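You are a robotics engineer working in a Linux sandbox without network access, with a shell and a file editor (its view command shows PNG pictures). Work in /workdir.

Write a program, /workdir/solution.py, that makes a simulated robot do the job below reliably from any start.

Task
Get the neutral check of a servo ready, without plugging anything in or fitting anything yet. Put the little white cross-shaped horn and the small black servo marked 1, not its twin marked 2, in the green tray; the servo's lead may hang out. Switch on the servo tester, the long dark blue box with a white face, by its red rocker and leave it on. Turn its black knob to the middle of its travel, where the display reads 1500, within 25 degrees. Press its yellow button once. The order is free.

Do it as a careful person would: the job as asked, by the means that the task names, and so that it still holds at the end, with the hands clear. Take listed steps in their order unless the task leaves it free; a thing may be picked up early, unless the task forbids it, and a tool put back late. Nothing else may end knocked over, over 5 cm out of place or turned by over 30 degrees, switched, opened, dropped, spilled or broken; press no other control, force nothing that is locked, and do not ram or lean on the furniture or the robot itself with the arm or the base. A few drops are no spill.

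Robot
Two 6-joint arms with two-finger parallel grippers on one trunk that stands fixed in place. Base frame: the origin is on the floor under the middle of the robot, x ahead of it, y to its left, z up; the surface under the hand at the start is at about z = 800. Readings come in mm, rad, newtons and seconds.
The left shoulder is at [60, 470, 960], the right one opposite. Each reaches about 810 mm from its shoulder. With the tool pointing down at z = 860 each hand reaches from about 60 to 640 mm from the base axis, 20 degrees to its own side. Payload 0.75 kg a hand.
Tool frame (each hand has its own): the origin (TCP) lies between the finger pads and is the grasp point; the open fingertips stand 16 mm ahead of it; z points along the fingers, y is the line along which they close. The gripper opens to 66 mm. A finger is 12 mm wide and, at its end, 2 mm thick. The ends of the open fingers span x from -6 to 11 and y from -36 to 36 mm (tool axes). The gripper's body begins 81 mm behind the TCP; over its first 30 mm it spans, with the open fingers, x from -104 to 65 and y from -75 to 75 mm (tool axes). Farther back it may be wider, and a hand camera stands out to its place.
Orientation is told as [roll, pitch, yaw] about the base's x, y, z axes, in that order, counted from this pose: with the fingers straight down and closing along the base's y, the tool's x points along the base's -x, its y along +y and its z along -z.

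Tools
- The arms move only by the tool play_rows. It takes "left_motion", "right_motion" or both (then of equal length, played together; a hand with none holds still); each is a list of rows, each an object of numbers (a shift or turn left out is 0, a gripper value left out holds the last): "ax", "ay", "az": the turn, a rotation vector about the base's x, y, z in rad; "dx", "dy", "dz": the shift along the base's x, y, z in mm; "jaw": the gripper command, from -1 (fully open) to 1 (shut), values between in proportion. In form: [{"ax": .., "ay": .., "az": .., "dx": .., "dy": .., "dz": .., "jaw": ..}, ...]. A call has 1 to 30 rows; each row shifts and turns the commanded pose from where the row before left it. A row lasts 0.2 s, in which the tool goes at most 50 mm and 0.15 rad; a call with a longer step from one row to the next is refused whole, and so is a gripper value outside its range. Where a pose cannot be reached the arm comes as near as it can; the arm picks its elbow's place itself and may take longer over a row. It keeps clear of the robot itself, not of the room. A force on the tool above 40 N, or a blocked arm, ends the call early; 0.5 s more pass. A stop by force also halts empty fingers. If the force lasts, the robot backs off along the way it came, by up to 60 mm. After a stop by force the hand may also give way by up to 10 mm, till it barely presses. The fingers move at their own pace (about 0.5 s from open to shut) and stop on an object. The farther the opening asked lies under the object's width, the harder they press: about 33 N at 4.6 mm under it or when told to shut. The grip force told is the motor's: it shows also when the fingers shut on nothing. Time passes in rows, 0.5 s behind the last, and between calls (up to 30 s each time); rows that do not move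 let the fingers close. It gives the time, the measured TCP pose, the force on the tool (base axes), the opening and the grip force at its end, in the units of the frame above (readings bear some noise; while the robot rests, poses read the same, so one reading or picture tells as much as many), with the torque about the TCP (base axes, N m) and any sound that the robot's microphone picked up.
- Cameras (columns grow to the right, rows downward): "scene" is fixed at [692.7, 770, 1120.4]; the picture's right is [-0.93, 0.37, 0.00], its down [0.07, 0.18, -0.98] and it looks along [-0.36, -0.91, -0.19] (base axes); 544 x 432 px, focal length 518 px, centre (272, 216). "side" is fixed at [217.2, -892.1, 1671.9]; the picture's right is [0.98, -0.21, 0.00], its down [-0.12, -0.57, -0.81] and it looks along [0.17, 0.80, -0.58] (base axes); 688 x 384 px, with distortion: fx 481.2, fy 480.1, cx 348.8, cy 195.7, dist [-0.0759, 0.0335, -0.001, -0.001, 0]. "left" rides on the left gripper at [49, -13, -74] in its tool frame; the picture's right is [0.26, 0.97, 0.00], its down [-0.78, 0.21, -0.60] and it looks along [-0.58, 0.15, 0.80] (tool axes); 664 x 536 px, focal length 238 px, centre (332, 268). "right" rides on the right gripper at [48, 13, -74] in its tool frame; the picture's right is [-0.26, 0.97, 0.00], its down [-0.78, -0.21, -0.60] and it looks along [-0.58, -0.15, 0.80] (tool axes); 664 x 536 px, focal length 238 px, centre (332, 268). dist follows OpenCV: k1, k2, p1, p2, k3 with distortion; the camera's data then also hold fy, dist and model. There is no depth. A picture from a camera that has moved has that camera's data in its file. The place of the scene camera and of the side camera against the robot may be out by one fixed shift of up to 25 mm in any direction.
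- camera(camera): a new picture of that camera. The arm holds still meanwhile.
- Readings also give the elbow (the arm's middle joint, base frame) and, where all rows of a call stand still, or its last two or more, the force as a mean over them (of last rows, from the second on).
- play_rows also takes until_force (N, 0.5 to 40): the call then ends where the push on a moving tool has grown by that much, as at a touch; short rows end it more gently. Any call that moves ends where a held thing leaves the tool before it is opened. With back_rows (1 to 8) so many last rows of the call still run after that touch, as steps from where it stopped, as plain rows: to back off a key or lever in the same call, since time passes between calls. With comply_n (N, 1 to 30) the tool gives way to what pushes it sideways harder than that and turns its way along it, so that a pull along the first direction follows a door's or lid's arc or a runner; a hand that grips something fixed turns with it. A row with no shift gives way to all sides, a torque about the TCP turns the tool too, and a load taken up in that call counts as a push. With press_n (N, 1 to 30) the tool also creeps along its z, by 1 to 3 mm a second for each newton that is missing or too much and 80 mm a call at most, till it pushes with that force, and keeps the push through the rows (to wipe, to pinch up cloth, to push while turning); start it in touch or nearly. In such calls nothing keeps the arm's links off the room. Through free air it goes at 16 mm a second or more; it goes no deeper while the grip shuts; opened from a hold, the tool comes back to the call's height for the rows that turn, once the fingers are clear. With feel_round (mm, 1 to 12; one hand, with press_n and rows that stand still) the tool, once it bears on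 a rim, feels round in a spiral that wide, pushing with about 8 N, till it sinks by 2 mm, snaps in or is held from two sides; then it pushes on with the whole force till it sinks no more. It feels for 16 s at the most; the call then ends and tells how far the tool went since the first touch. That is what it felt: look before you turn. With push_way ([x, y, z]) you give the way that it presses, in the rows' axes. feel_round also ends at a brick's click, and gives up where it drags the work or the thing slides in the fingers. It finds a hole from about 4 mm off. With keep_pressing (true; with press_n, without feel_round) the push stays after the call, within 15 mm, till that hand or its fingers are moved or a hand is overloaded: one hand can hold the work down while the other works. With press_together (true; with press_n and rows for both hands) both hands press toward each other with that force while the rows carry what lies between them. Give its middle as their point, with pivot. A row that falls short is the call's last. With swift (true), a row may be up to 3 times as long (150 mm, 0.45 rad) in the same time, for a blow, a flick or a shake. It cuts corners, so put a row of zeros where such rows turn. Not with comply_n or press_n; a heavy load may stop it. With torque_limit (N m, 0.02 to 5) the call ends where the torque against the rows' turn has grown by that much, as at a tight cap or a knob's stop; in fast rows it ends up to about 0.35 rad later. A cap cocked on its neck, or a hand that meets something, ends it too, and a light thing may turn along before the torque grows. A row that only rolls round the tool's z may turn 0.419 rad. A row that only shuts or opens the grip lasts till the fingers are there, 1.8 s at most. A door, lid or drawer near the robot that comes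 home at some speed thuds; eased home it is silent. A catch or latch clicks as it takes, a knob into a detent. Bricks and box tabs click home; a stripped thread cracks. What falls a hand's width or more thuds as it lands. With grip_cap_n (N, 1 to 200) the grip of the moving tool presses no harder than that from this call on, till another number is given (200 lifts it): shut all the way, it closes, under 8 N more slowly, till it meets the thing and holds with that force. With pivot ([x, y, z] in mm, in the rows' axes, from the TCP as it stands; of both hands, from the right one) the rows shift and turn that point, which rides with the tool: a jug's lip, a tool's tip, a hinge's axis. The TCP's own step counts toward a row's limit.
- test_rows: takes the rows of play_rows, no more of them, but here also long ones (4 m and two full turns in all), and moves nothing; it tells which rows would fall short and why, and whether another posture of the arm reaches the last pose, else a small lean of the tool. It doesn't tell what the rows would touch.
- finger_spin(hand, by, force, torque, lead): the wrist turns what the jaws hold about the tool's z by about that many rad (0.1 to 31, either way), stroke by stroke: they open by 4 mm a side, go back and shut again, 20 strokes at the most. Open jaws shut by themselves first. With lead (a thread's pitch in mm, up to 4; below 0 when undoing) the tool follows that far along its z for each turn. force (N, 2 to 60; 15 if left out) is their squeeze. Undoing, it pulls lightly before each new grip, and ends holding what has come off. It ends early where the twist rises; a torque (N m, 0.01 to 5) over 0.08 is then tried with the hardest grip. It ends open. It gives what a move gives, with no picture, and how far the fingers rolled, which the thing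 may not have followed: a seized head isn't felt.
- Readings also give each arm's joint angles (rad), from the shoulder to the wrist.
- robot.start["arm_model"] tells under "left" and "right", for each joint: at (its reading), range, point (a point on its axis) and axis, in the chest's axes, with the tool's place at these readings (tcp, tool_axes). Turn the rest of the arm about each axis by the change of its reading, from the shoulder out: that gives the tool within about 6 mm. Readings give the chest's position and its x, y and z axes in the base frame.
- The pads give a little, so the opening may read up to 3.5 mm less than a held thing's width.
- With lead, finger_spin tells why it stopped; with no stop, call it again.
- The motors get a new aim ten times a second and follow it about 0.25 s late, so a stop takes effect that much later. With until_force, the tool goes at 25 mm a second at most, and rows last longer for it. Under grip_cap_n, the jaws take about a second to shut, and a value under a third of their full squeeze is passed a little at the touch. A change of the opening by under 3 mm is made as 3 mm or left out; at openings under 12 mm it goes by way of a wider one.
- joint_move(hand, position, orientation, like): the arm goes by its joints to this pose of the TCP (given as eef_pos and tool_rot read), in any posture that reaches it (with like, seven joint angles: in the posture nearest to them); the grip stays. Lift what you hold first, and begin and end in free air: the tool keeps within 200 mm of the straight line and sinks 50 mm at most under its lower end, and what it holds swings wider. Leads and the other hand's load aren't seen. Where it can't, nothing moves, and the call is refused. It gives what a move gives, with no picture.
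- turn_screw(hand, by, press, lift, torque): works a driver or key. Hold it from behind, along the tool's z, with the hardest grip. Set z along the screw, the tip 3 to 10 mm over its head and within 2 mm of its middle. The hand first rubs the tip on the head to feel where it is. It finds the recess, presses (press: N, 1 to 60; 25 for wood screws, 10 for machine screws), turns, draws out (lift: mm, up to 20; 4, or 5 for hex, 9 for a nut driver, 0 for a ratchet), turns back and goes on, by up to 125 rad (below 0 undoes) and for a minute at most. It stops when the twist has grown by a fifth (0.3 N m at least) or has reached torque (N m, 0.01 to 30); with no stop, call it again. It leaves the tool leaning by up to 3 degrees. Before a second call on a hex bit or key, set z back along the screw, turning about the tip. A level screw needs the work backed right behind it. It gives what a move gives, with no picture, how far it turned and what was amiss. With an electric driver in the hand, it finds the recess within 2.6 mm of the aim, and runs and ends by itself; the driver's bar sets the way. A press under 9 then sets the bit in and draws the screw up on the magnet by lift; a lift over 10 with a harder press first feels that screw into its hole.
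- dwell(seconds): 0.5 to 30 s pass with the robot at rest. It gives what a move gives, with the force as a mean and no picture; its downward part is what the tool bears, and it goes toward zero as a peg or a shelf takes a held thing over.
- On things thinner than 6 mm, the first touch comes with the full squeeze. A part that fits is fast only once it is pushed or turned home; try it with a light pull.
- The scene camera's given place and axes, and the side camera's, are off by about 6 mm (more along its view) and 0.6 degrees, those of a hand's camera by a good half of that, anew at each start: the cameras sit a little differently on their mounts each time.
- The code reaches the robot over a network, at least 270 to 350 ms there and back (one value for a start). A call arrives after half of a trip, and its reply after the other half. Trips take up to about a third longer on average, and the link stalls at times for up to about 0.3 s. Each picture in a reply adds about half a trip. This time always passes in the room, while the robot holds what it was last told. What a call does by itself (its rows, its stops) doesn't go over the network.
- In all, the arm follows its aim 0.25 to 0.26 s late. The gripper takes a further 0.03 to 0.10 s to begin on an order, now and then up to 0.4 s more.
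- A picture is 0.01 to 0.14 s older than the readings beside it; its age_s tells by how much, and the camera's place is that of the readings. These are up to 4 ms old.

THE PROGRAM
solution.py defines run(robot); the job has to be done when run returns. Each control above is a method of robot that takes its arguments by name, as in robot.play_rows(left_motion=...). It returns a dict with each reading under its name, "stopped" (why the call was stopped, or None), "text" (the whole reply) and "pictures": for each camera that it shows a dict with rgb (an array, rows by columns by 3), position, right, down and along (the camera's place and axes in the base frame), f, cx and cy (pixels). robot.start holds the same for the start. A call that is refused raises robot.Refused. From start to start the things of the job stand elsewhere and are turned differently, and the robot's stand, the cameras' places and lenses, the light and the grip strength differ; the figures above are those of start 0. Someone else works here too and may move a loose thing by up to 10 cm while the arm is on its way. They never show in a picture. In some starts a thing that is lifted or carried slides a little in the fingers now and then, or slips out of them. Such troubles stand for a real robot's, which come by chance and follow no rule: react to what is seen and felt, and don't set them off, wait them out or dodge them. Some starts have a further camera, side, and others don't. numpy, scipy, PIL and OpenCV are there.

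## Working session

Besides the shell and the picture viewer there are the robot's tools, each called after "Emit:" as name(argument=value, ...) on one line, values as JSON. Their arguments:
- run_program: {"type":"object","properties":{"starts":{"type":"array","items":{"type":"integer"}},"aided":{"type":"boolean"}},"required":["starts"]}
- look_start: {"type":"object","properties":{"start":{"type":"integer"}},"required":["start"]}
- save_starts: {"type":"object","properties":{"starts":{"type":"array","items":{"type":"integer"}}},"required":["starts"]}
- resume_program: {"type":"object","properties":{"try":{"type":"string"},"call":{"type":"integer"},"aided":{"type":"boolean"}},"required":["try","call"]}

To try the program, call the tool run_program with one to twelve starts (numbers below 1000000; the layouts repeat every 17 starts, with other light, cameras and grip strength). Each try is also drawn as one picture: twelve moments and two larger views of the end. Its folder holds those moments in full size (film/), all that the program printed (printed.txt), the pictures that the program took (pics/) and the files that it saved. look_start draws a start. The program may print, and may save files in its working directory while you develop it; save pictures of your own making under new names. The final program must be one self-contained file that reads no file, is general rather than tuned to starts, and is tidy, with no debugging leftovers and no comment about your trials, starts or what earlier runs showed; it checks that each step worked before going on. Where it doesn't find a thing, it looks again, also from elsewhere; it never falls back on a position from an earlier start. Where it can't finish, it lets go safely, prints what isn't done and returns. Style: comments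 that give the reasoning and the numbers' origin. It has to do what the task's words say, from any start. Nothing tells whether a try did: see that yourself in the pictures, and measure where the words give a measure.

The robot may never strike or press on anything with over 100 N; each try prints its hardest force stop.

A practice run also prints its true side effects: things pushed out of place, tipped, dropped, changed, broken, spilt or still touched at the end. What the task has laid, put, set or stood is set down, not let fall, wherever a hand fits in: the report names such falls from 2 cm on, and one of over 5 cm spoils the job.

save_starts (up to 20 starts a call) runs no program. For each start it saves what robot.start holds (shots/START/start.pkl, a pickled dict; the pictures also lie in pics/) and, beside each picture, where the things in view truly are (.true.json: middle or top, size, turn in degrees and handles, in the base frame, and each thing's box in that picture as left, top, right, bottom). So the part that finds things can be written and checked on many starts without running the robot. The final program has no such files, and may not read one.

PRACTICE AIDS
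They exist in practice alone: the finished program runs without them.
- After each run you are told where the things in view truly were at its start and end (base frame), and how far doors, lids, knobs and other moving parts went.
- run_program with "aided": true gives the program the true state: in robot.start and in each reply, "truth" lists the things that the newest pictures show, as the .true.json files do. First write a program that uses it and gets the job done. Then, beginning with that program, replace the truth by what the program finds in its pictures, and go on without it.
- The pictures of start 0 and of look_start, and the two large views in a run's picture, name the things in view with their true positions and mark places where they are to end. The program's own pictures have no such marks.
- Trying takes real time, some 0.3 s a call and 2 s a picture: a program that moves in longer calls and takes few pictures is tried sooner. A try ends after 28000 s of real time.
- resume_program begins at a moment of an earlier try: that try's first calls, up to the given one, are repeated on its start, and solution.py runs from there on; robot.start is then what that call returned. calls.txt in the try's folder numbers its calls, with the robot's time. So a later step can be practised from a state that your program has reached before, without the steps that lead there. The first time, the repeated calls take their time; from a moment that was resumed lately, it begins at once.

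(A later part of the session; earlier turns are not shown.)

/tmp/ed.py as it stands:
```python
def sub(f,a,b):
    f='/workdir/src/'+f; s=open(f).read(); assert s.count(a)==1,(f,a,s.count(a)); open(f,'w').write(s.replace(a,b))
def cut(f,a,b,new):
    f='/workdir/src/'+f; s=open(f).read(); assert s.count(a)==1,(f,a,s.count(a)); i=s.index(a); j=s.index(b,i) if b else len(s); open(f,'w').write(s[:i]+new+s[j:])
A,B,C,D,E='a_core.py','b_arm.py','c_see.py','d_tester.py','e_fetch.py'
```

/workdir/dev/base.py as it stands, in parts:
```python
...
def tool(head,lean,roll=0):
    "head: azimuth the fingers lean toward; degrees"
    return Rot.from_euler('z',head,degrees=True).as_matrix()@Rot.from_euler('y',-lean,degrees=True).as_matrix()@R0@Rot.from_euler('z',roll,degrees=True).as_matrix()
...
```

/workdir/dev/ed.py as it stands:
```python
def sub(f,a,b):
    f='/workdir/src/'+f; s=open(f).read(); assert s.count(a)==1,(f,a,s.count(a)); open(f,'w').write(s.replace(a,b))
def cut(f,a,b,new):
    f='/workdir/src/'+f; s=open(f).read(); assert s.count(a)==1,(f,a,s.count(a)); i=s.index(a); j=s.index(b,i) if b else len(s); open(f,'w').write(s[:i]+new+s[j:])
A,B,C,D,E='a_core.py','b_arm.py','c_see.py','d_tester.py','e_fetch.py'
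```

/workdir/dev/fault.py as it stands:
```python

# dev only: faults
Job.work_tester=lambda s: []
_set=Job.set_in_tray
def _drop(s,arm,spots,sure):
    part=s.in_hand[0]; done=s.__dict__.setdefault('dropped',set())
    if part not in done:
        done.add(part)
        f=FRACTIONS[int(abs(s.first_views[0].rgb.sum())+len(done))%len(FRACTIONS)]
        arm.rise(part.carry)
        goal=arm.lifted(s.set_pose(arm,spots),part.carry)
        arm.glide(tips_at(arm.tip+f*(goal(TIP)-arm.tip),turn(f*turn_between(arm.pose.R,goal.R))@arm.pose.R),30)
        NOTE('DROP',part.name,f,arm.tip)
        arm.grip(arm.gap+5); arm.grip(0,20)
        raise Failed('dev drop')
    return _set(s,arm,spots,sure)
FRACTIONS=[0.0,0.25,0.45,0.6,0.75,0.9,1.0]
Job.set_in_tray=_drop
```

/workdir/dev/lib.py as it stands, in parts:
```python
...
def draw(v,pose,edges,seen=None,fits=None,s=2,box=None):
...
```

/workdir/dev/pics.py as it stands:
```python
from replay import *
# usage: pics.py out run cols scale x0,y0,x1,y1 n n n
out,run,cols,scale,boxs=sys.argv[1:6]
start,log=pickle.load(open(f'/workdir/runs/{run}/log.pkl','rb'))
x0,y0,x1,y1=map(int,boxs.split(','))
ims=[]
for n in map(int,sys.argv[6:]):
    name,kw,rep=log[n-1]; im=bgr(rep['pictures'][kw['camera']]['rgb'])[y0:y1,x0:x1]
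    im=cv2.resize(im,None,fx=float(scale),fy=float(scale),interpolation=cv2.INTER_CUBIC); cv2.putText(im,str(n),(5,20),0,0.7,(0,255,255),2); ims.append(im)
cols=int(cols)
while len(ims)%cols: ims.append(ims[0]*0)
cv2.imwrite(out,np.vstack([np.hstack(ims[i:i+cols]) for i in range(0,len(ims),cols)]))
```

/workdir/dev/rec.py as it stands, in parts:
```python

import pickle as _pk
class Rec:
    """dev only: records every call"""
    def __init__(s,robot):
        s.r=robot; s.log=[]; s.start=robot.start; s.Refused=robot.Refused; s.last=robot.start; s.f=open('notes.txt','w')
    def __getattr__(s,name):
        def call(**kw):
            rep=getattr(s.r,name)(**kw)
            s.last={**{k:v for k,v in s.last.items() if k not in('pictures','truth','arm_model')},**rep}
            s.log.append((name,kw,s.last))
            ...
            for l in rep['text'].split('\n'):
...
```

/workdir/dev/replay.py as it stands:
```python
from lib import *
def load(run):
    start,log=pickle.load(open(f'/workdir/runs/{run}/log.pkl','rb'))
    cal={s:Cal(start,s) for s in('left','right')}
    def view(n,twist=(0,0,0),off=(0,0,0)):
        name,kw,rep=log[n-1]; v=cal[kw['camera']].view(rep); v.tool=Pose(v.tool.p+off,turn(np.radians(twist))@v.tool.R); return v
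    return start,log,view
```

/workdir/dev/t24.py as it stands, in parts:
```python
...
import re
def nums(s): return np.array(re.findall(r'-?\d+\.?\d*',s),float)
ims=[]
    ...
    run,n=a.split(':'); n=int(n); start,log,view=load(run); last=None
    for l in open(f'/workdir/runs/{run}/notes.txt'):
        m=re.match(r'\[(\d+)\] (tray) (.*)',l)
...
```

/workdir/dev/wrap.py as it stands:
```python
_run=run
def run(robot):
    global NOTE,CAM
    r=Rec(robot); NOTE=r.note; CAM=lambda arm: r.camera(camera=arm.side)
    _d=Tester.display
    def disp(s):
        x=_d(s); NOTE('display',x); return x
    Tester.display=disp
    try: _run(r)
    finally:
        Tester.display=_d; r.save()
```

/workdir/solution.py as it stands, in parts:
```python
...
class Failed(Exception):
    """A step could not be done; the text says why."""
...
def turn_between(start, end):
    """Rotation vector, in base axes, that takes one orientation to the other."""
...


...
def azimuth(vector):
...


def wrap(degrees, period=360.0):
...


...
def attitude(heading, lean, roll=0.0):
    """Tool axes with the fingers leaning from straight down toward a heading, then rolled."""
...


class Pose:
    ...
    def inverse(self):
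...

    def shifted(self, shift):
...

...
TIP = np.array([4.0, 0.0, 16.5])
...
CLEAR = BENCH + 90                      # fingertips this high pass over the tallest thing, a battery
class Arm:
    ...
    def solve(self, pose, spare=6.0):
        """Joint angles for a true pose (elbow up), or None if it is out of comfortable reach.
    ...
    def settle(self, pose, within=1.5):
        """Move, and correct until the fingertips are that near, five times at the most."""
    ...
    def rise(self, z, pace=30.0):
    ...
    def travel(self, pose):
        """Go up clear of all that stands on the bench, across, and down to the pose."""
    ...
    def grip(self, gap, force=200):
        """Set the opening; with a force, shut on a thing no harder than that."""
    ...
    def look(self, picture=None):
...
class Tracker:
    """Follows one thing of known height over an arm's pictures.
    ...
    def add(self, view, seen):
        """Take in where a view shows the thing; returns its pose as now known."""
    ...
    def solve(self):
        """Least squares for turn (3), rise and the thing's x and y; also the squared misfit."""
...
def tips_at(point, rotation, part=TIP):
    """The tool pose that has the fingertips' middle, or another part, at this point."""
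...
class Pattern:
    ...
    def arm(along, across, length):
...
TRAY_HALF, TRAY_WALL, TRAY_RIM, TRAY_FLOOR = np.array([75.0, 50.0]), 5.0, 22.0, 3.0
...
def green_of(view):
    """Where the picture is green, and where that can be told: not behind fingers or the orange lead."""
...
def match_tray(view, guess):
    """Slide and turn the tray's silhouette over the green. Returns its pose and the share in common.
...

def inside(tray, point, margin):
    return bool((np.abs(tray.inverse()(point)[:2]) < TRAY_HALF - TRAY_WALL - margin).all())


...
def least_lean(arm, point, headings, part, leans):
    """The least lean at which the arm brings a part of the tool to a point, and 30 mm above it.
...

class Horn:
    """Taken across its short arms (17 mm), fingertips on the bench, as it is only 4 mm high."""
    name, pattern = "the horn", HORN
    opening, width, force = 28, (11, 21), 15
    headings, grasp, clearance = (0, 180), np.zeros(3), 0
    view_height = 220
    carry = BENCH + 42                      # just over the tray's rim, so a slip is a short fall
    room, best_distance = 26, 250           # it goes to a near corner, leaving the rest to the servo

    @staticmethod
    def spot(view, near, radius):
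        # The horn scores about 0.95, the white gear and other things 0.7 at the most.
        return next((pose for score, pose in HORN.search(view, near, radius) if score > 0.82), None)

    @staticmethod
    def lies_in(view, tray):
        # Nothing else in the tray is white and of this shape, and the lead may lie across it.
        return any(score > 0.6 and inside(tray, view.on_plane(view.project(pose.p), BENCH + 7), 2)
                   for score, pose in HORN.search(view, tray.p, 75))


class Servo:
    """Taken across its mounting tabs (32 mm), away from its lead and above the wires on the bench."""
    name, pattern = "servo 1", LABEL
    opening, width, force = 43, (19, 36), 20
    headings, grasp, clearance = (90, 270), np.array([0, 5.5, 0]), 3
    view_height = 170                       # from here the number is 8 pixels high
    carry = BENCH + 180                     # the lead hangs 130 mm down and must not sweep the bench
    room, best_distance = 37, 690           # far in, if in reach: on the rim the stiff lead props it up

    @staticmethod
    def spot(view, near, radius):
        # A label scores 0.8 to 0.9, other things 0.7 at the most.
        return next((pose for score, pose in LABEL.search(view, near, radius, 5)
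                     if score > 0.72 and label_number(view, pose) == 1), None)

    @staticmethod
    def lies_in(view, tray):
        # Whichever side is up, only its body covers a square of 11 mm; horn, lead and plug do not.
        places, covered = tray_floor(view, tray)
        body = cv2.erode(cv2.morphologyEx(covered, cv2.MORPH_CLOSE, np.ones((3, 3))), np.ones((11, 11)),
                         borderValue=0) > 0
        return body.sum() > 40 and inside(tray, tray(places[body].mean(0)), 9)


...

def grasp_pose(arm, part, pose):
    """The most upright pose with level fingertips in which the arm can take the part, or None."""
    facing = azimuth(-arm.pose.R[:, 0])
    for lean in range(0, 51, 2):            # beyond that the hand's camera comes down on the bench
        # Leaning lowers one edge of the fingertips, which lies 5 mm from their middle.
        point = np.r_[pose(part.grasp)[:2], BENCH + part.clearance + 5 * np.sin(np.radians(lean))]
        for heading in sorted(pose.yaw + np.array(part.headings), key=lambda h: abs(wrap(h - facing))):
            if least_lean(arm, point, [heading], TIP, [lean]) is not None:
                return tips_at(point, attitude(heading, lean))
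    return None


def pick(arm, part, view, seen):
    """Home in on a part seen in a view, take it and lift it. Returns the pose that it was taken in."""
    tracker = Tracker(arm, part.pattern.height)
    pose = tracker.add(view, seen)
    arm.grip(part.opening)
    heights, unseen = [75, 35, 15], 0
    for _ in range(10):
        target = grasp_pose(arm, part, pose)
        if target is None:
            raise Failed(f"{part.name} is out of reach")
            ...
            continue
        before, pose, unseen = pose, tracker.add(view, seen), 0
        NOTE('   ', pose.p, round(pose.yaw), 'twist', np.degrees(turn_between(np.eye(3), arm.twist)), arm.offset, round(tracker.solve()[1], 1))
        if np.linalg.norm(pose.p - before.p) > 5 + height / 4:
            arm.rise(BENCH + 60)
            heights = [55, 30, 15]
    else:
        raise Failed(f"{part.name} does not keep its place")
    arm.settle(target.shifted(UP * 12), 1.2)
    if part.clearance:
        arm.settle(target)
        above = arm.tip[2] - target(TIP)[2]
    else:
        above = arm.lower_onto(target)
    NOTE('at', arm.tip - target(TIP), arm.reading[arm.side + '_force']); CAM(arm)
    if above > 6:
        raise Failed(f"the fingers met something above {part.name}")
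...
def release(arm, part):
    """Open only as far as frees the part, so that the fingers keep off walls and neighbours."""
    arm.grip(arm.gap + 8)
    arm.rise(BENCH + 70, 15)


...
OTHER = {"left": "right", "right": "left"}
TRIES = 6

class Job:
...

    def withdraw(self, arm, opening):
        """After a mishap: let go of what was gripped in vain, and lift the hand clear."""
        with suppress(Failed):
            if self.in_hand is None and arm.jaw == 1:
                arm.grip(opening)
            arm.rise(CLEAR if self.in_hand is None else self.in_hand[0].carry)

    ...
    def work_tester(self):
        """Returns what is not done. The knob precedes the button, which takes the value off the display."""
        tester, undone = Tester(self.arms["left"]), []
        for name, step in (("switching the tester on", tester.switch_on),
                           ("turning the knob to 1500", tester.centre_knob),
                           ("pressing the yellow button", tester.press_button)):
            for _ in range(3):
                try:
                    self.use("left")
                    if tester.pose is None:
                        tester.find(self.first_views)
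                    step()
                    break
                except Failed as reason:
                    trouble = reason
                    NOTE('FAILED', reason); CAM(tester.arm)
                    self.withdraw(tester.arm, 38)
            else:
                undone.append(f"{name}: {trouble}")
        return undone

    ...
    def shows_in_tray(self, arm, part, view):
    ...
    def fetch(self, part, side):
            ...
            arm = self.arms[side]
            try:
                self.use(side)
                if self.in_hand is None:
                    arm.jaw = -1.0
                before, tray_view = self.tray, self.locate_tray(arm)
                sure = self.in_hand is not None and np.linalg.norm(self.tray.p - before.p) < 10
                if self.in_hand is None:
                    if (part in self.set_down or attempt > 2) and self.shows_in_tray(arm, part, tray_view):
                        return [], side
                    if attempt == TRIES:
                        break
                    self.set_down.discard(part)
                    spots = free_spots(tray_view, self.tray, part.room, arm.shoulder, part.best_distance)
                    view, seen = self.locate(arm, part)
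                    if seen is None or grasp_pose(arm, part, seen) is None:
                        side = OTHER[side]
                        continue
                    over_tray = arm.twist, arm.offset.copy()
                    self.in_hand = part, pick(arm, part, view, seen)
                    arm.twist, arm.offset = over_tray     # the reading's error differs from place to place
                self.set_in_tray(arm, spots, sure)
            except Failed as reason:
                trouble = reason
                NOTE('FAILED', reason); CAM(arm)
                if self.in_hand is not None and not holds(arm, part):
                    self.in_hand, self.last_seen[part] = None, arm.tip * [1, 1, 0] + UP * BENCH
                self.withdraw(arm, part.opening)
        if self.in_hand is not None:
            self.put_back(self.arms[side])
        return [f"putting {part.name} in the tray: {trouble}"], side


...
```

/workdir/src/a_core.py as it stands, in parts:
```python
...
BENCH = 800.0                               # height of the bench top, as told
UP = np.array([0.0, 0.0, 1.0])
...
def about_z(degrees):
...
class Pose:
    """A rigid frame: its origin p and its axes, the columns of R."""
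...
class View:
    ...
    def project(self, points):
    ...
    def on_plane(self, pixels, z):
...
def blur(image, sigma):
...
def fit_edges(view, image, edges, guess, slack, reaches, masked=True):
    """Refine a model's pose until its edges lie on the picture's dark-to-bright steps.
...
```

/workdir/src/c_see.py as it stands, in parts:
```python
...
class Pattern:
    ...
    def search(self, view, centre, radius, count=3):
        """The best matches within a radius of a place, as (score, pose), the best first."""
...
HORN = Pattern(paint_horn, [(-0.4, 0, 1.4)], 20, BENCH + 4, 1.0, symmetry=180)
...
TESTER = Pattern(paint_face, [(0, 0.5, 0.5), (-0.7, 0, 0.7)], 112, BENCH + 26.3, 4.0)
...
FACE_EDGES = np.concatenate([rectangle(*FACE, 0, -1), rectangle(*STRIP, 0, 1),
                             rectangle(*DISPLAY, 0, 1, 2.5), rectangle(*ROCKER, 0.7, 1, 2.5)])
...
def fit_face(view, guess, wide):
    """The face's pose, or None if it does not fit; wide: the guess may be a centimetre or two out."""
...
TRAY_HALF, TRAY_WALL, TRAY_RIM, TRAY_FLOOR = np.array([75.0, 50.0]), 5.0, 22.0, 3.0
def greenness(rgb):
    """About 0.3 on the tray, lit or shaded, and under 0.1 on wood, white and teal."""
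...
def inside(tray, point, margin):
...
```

View /tmp/a.png

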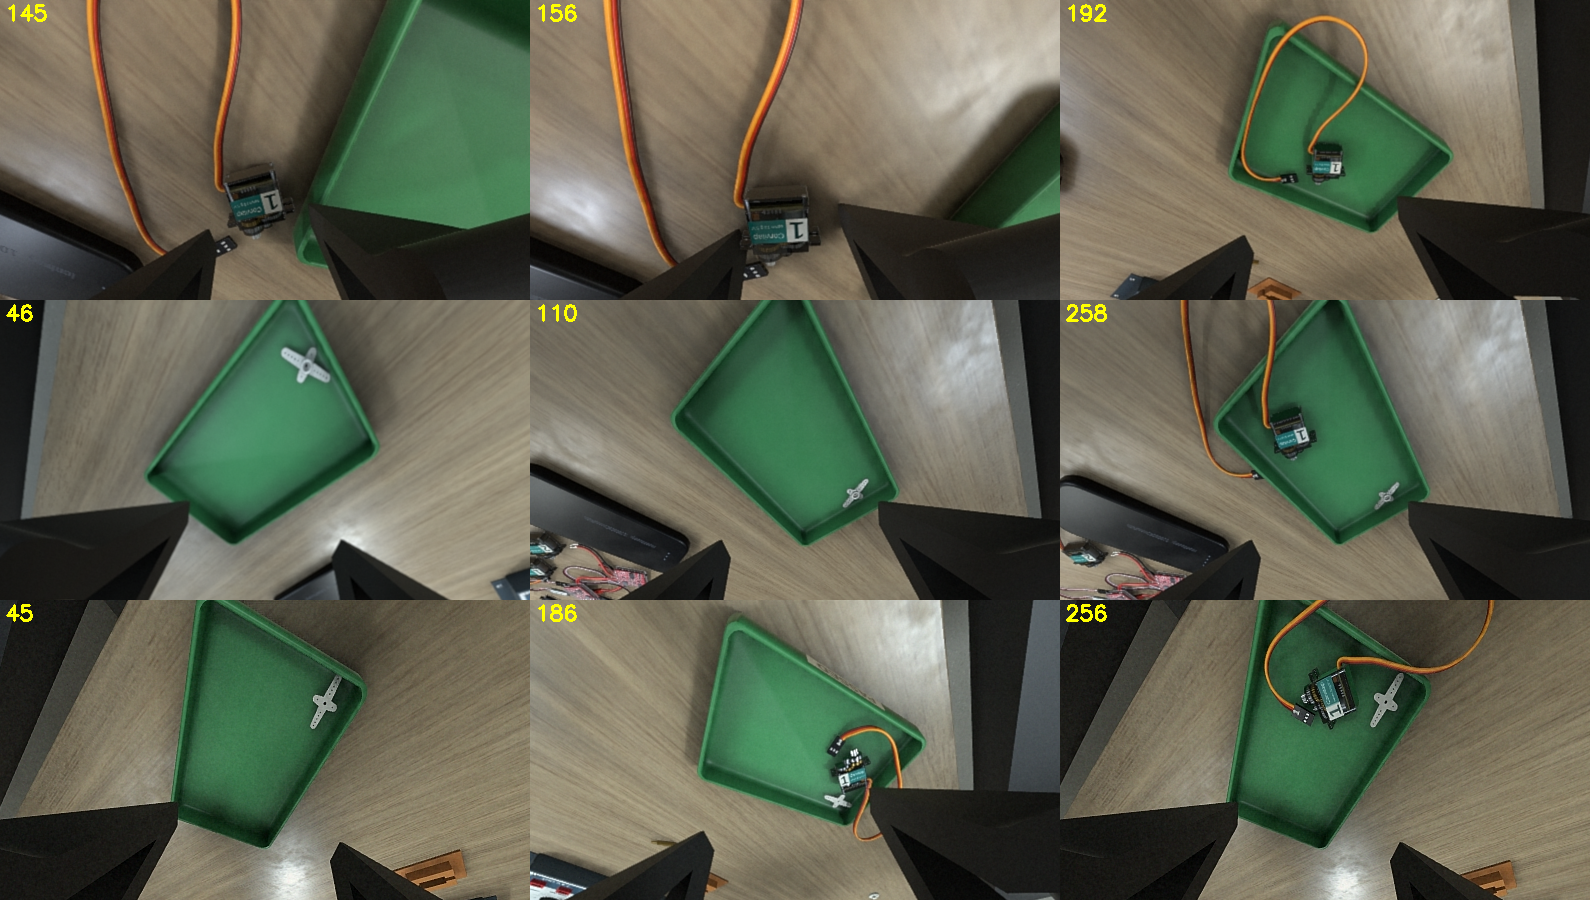

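```bash
cd /workdir/dev && cat > t25.py <<'E'
from replay import *
import re
def nums(s): return np.array(re.findall(r'-?\d+\.?\d*',s),float)
def white(view,tray):
    half=TRAY_HALF-TRAY_WALL
    plan,seen=view.plan(tray@Pose(UP*7),*half,0.5)
    g=np.percentile(plan[...,1][seen],60)
    w=(seen&(plan.min(2)>0.85*g)&(greenness(plan)<0.08)).astype('u1')
    n,lab,st,c=cv2.connectedComponentsWithStats(cv2.morphologyEx(w,cv2.MORPH_CLOSE,np.ones((9,9))))
    r=[]
    for k in range(1,n):
        pts=np.argwhere((lab==k)&(w>0))
        if len(pts)>120: r.append((len(pts)//4,int(max(cv2.minAreaRect(pts.astype('f4'))[1])/2)))
    return sorted(r)[::-1]
for d in sorted(glob.glob('/workdir/runs/01[345]_start*')):
    run=d.split('/')[-1]; start,log,view=load(run); out=[]
    for l in open(d+'/notes.txt'):
        m=re.match(r'\[(\d+)\] tray (.*)',l)
        if not m: continue
        n=int(m[1]); v=nums(m[2]); vw=view(n,v[5:8],v[8:11])
        if vw.gap<60: continue
        tray=Pose(v[:3],about_z(v[3]))
        sc=[f'{s:.2f}'[1:] for s,p in HORN.search(vw,tray.p,75) if inside(tray,vw.on_plane(vw.project(p.p),BENCH+7),2)]
        out.append(f"{n}:{','.join(sc[:2])}{white(vw,tray)}".replace(' ',''))
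    if run[:3]!='015': out=out[:2]+out[-1:]
    elif run[-2:] in('76',): out=out[-2:]
    print(run[1:3]+run[-3:],' '.join(out))
E
python t25.py
```

```text
13t77 100:[] 142:.93[(194,29)] 203:.93,.59[(267,33),(105,12)]
13t78 114:[] 157:.95[(210,29)] 218:.95,.59[(225,30),(114,22)]
13t79 100:[] 142:.94[(211,29)] 265:.94,.58[(217,29),(104,21)]
13t80 95:[] 138:.94[(211,29)] 201:.94,.58[(280,32),(123,22)]
13t81 90:[] 130:.95[(208,29)] 260:.91[(287,36)]
13t82 111:[] 147:.95[(222,29)] 209:.94,.61[(275,31),(109,12)]
13t83 105:[] 149:.96[(216,29)] 208:.96,.58[(248,30),(116,22)]
13t84 100:[] 138:.94[(216,29)] 197:.94,.59[(266,33),(122,22)]
13t85 99:[] 151:.97[(237,29)] 269:.63,.40[(107,20)]
13t86 97:[] 142:.94[(204,29)] 202:.97,.62[(228,29),(108,13)]
14t81 116:[] 155:.96[(208,29)] 216:.95,.55[(231,30),(95,17)]
14t85 86:[] 129:.96[(226,29)] 190:.95,.56[(210,28),(103,26)]
14t87 96:[] 138:.96,.56[(221,29)] 197:.96,.59[(243,30),(113,21)]
14t88 94:[] 138:.93[(207,29)] 199:.96,.57[(215,29),(102,21)]
14t89 90:[] 131:.94[(208,29)] 190:.97,.59[(231,30),(91,13)]
14t90 87:[] 124:.96[(218,28)] 217:.97,.59[(229,29),(113,21)]
14t91 156:[] 197:.94[(212,29)] 253:.96,.61[(239,30),(122,22)]
14t92 100:[] 143:.96[(215,29)] 204:.96,.57[(219,29),(94,21)]
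15t71 11:[] 46:[] 84:.94[(206,29)] 94:.95[(218,29)] 129:.95[(223,29)] 169:.96,.62[(229,30),(119,14)] 173:.95,.61[(230,30),(115,12)]
15t72 11:[] 49:[] 87:.96[(215,29)] 98:.96[(217,29)] 132:.97[(220,29)] 188:.62,.40[(104,11)] 192:.62,.41[(105,11)]
15t73 12:[] 45:[] 86:.96[(222,29)] 97:.96[(230,29)] 132:.95[(240,30)] 187:.96,.59[(249,30),(115,21)] 191:.96,.59[(243,29),(121,21)]
15t75 11:[] 46:.84[(194,29)] 110:.83[(212,29)] 145:.78[(168,24)] 149:.75[(165,25)] 181:.63,.38[(109,13)] 212:.63,.39[(112,15)] 254:.77,.60[(190,29),(81,10)] 258:.76,.60[(190,28),(80,11)] 297:.76,.59[(193,28),(84,14)] 327:.74,.60[(183,29),(84,10)] 361:.73,.60[(188,27),(96,13)]
15t76 258:[] 298:.56[(92,20)]
15t77 11:[] 45:.86[(183,27)] 71:.87[(190,28)] 88:.86[(185,27)] 99:.84[(215,27)] 139:.86[(229,29)] 182:.83,.56[(221,28),(192,36)] 186:.82,.56[(214,27),(189,37)] 198:.87,.55[(190,27),(130,33)] 228:.87,.55[(188,27),(145,30)] 256:.89,.54[(192,28),(132,33)]
```

```bash
cd /workdir/dev && cat > /tmp/e.py <<'E'
from ed import *
sub(C,'''def inside(tray, point, margin):''','''def wall_clearance(tray, tool, gap):
    """How many mm the fingers keep from the tray's walls; below zero, one comes down on the rim."""
    clearances = []
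    for side in (-1, 1):
        # A finger widens from 10 by 2 mm at its end to 31 by 10 mm, 37 mm behind it.
        points = tool([(x + share * more, side * (gap / 2 + out * (2.1 + 7.7 * share)), 16.6 - 36.6 * share)
                       for share, out, (x, more) in product(np.linspace(0, 1, 10), (0, 1), ((-0.7, -11), (9, 10)))])
        low = points[points[:, 2] < BENCH + TRAY_RIM + 3]
        beyond = (np.abs(tray.inverse()(low)[:, :2]) - TRAY_HALF).max(1)
        clearances.append(max(beyond.min(), -TRAY_WALL - beyond.max()))
    return min(clearances)


def inside(tray, point, margin):''')
cut(E,'class Horn:','    view_height = 220','''class Horn:
    """Taken with the fingertips on the bench, as it is only 4 mm high."""
    name, pattern = "the horn", HORN
    grips = ((0, 28), (90, 43))             # heading and opening: across its short arms, else its long ones
    width, force = (11, 35), 15
    grasp, clearance = np.zeros(3), 0
''')
cut(E,'''        # Nothing else in the tray is white''','class Servo:','''        # Against a wall it still scores over 0.73, the servo's label 0.63. The lead may lie across it.
        view.free = green_of(view)[1].astype(np.float32)
        return any(score > 0.69 and inside(tray, view.on_plane(view.project(pose.p), BENCH + 7), 2)
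                   for score, pose in HORN.search(view, tray.p, 75))


''')
sub(E,'''    opening, width, force = 43, (19, 36), 20
    headings, grasp, clearance = (90, 270), np.array([0, 5.5, 0]), 3
''','''    grips = ((90, 43),)
    width, force = (19, 36), 20
    grasp, clearance = np.array([0, 5.5, 0]), 3
''')
cut(E,'def grasp_pose(','    arm.settle(target.shifted(UP * 12), 1.2)','''def choose_grasp(arm, part, pose, tray):
    """The most upright pose with level fingertips that reaches the part and misses the tray's walls.

    Returns it with the opening, or (None, None). If room is short, a finger may just brush a wall.
    """
    facing = azimuth(-arm.pose.R[:, 0])
    # At a lean of over 50 degrees the hand's camera would come down on the bench.
    for margin, (across, opening), lean in product((4, 0), part.grips, range(0, 51, 2)):
        # Leaning lowers one edge of the fingertips, which lies 5 mm from their middle.
        point = np.r_[pose(part.grasp)[:2], BENCH + part.clearance + 5 * np.sin(np.radians(lean))]
        for heading in sorted(pose.yaw + across + np.array([0, 180]), key=lambda h: abs(wrap(h - facing))):
            target = tips_at(point, attitude(heading, lean))
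            if (least_lean(arm, point, [heading], TIP, [lean]) is not None
                    and wall_clearance(tray, target, opening) > margin):
                return target, opening
    return None, None


def pick(arm, part, view, seen, tray):
    """Home in on a part seen in a view, take it and lift it. Returns the pose that it was taken in."""
    tracker = Tracker(arm, part.pattern.height)
    pose = tracker.add(view, seen)
    heights, height, unseen, target = [75, 35, 15], 75, 0, None
    for _ in range(10):
        before, (target, opening) = target, choose_grasp(arm, part, pose, tray)
        if target is None:
            raise Failed(f"the fingers cannot get at {part.name}")
        # A great change is made from higher up, where the fingers sweep over things and not into them.
        if before and (np.linalg.norm(target(TIP) - before(TIP)) > 5 + height / 4
                       or np.linalg.norm(turn_between(before.R, target.R)) > 0.5):
            arm.rise(BENCH + 60)
            heights = [55, 30, 15]
        if not heights:
            break
        if abs(arm.gap - opening) > 4:
            arm.grip(opening)
        height = heights.pop(0)
        arm.travel(target.shifted(UP * height))
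        if height < 40:
            arm.settle(target.shifted(UP * height), 2.5)
        view = arm.look()
        seen = part.spot(view, pose.p, 50)
        NOTE('sight', part.name, height, seen and seen.p)
        unseen = 0 if seen else unseen + 1
        if unseen > 1:                      # once may be glare; twice, and it is gone
            raise Failed(f"{part.name} is no longer where it was seen")
        if seen:
            pose = tracker.add(view, seen)
            NOTE('   ', pose.p, round(pose.yaw), 'twist', np.degrees(turn_between(np.eye(3), arm.twist)), arm.offset, round(tracker.solve()[1], 1))
        if np.linalg.norm(pose.p - tray.p) < 130:
            near, share = match_tray(view, tray)
            tray = near if share > 0.8 else tray
    else:
        raise Failed(f"{part.name} does not keep its place")
''')
sub(E,"if seen is None or grasp_pose(arm, part, seen) is None:","if seen is None or choose_grasp(arm, part, seen, self.tray)[0] is None:")
sub(E,"pick(arm, part, view, seen)\n","pick(arm, part, view, seen, self.tray)\n")
sub(E,'''                    if (part in self.set_down or attempt > 2) and self.shows_in_tray(arm, part, tray_view):
''','''                    # What has slipped into the tray from over 5 cm is first taken up and set down properly.
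                    may_stay = part in self.set_down or attempt > (2 if part.carry > BENCH + 50 else 0)
                    if may_stay and self.shows_in_tray(arm, part, tray_view):
''')
sub(E,"self.withdraw(arm, part.opening)","self.withdraw(arm)")
sub(E,"self.withdraw(tester.arm, 38)","self.withdraw(tester.arm)")
sub(E,"def withdraw(self, arm, opening):","def withdraw(self, arm):")
sub(E,"                arm.grip(opening)\n            arm.rise(CLEAR if","                arm.grip(arm.gap + 8)\n            arm.rise(CLEAR if")
sub(E,"TRIES = 6","TRIES = 8")
E
python /tmp/e.py && cd .. && cat src/[a-x]_*.py dev/rec.py dev/wrap.py dev/fault.py > solution.py && python -c "import solution"; cd dev; sed -n '1,200p' ../runs/014_start91/notes.txt | head -16 | cut -c1-120; python calls.py 014_start91 28-46 | cut -c1-150
```

```text
[11] display dark
[25] SOUND 25 heard: click
[30] display 1000
[32] display 1000
[40] FAILED the tester's face was lost from sight
[43] STOPPED 43 stopped in row 5 (left hand): the force on the tool passed its limit at 40 N (the readings are from afte
[45] STOPPED 45 stopped in row 6 (left hand): the force on the tool passed its limit at 40 N (the readings are from afte
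[49] display 1000
[70] display 1120
[81] STOPPED 81 stopped in row 8 (left hand): the force on the tool passed its limit at 40 N (the readings are from afte
[91] display 1270
[109] display 1370
[131] display 1490
[133] display 1490
[145] SOUND 145 heard: click
[149] display centred
28 play_ l 4 sl 33 tot [-0.2  0.5 11.4] tip [698.5 193.7 887.9] dq [  0  -9 -28  -2  38   5] F [-2  1 -8] gap 66.0  
29 play_ l 11 sl 69 tot [-51.3 -16.   13.9] tip [649.9 177.6 909.8] dq [ -48 -196  295  -33 -112   51] F [ 27 -12  -1] gap 66.0  
30 camera left
31 play_ l 3 sl 71 tot [ 0.5  5.6 -3.5] tip [648.3 180.6 906.4] dq [ 6 -3 16 -9 -5 12] F [ 25 -13   0] gap 66.0  
32 camera left
33 play_ l 4 sl 71 tot [0. 0. 0.] tip [649.2 182.6 906.9] dq [  0  -2   0  16   0 -14] F [ 7 -4 -6] gap 38.1  
34 play_ l 10 sl 48 tot [ 23.5 -67.6 -29.6] tip [673.1 116.7 900. ] dq [ -98  147 -175  164 -124 -229] F [-22  14   1] gap 38.1  
35 play_ l 26 sl 13 tot [ 21.2 -64.5 -12.9] tip [698.   51.2 887.6] dq [ -89  256 -382  227   19 -260] F [-23  18   3] gap 38.1  
36 play_ l 4 sl 14 tot [  1.4   2.4 -10.4] tip [699.2  49.1 883.5] dq [  0   7   7   7 -29  -5] F [ 6 -5  5] gap 38.1  
37 camera left
38 play_ l 5 sl 16 tot [  0.1   0.6 -29.5] tip [699.   49.6 854.4] dq [  2  35  31  17 -65 -28] F [ 6 -5  5] gap 38.1  
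39 play_ l 4 sl 16 tot [ 0.9 -1.1 10.4] tip [699.   51.1 853.4] dq [ 1  2 -5  2 12  4] F [-14  12   2] gap 38.1  
40 camera left
41 camera left
42 play_ l 9 sl 13 tot [ 0.2 -0.1 60.5] tip [698.8  51.5 881.6] dq [  0 -30 -45 -46  84  50] F [-3  2 -9] gap 38.1  
43 play_ l 25 sl 13 tot [-22.6  66.    3.2] tip [699.2  53.1 887.7] dq [  2 -15  12  -3  -2   4] F [-22  16  -1] gap 66.0 stopped in row 5  
44 joint l 0 sl 13 tot  tip [699.5  53.3 888.2] dq [ 0  0  0  3 -1 -6] F [14 -8 -1] gap 66.0  
45 play_ l 24 sl 16 tot [-21.5  64.2  18.6] tip [696.4  59.6 873.7] dq [  9  -7  45 -24  -9  30] F [-16  12   0] gap 66.0 stopped in row 6  
46 joint l 0 sl 16 tot  tip [696.4  59.8 874. ] dq [ 0  0 -2  2  2  0] F [ 5 -3  0] gap 66.0  
```

```bash
cd /workdir/dev && grep camera ../runs/014_start91/calls.txt | sed -n '6,16p' | cut -d' ' -f1 | tr '\n' ' '; python pics.py /tmp/a.png 014_start91 2 1.2 70,0,600,330 37 40 55 58
```

```text
32 37 40 41 49 54 57 70 75 78 91 Traceback (most recent call last):
  File "/workdir/dev/pics.py", line 8, in <module>
    name,kw,rep=log[n-1]; im=bgr(rep['pictures'][kw['camera']]['rgb'])[y0:y1,x0:x1]
                                                 ~~^^^^^^^^^^
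KeyError: 'camera'
```

```bash
cd /workdir/dev && cat > t26.py <<'E'
from replay import *
start,log,view=load('014_start91')
v=view(32); g=TESTER.search(v,np.array([670,105,826.]),90,1)[0][1]; P=fit_face(v,g,True); print(P.p,P.yaw,np.degrees(turn_between(np.eye(3),P.R)))
ims=[]
for n in (37,40,54,57):
    w=view(n); image=blur(w.rgb.min(2),0.6)
    res=[fit_edges(w,image,FACE_EDGES,P.shifted([dx,dy,0]),[20,20,12,5,5,5],[12,8,5,3,2,2]) for dx in(-10,0,10) for dy in(-10,0,10)]
    pose,seen,fits=max(res,key=lambda r:r[2].sum()); print(n,seen.sum(),fits.sum(),pose.p-P.p,np.degrees(turn_between(P.R,pose.R)))
    ims.append(draw(w,pose,FACE_EDGES,seen,fits,s=2)[0:560,300:1200])
cv2.imwrite('/tmp/a.png',np.vstack([np.hstack(ims[:2]),np.hstack(ims[2:])]))
E
python t26.py
```

```text
[672.13 107.06 825.92] 2.3897343101046995 [-2.94  2.12  2.44]
37 87 82 [-3.83  2.18 -4.89] [ 0.18  0.1  -0.25]
40 124 76 [-13.86   0.32   3.04] [0.53 4.1  1.41]
54 89 85 [-3.86  1.98 -4.62] [ 0.26  0.15 -0.06]
57 149 114 [-2.13  4.06 -4.74] [0.14 0.18 0.13]
```

View /tmp/a.png

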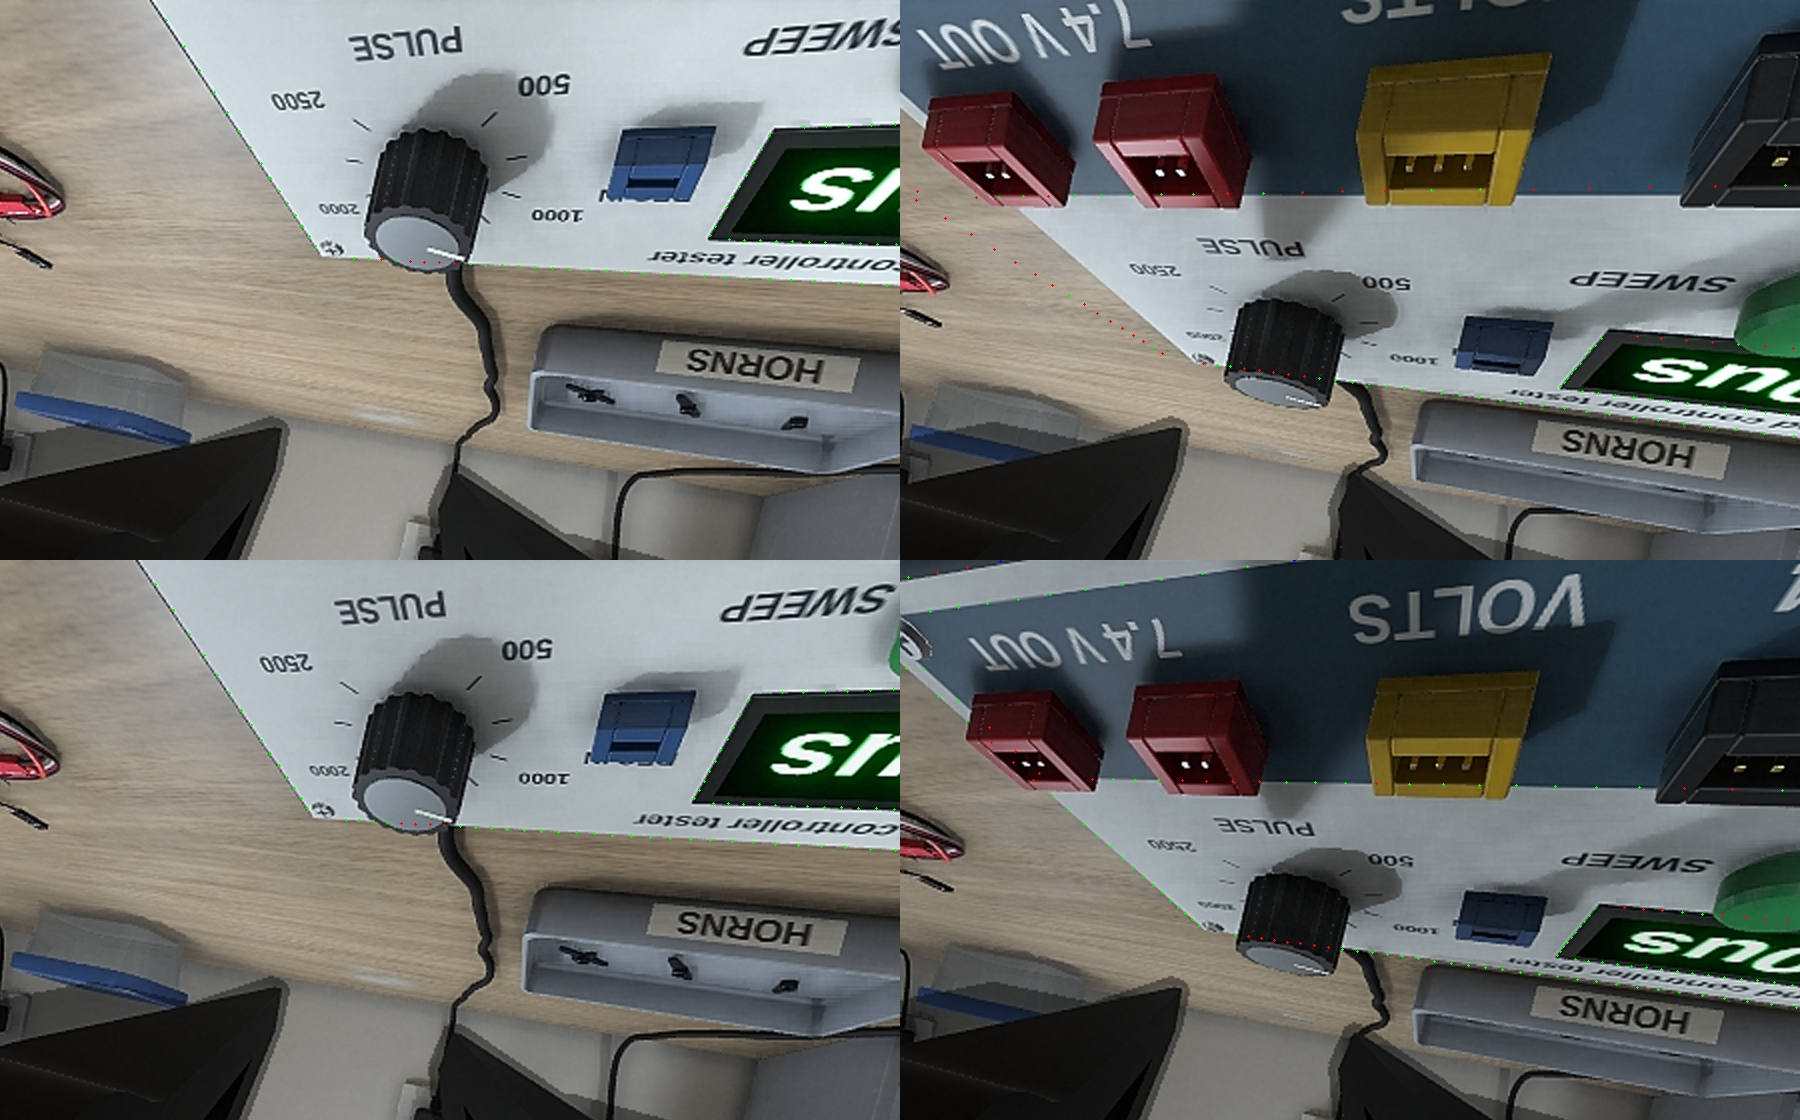

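```bash
cd /workdir/dev && python -c "
from ed import *
sub(C,'fits.sum() > max(80, 0.7 * seen.sum())','fits.sum() > max(60, 0.7 * seen.sum())')" && cd .. && cat src/[a-x]_*.py dev/rec.py dev/wrap.py dev/fault.py > solution.py
```

```text
(no output)
```

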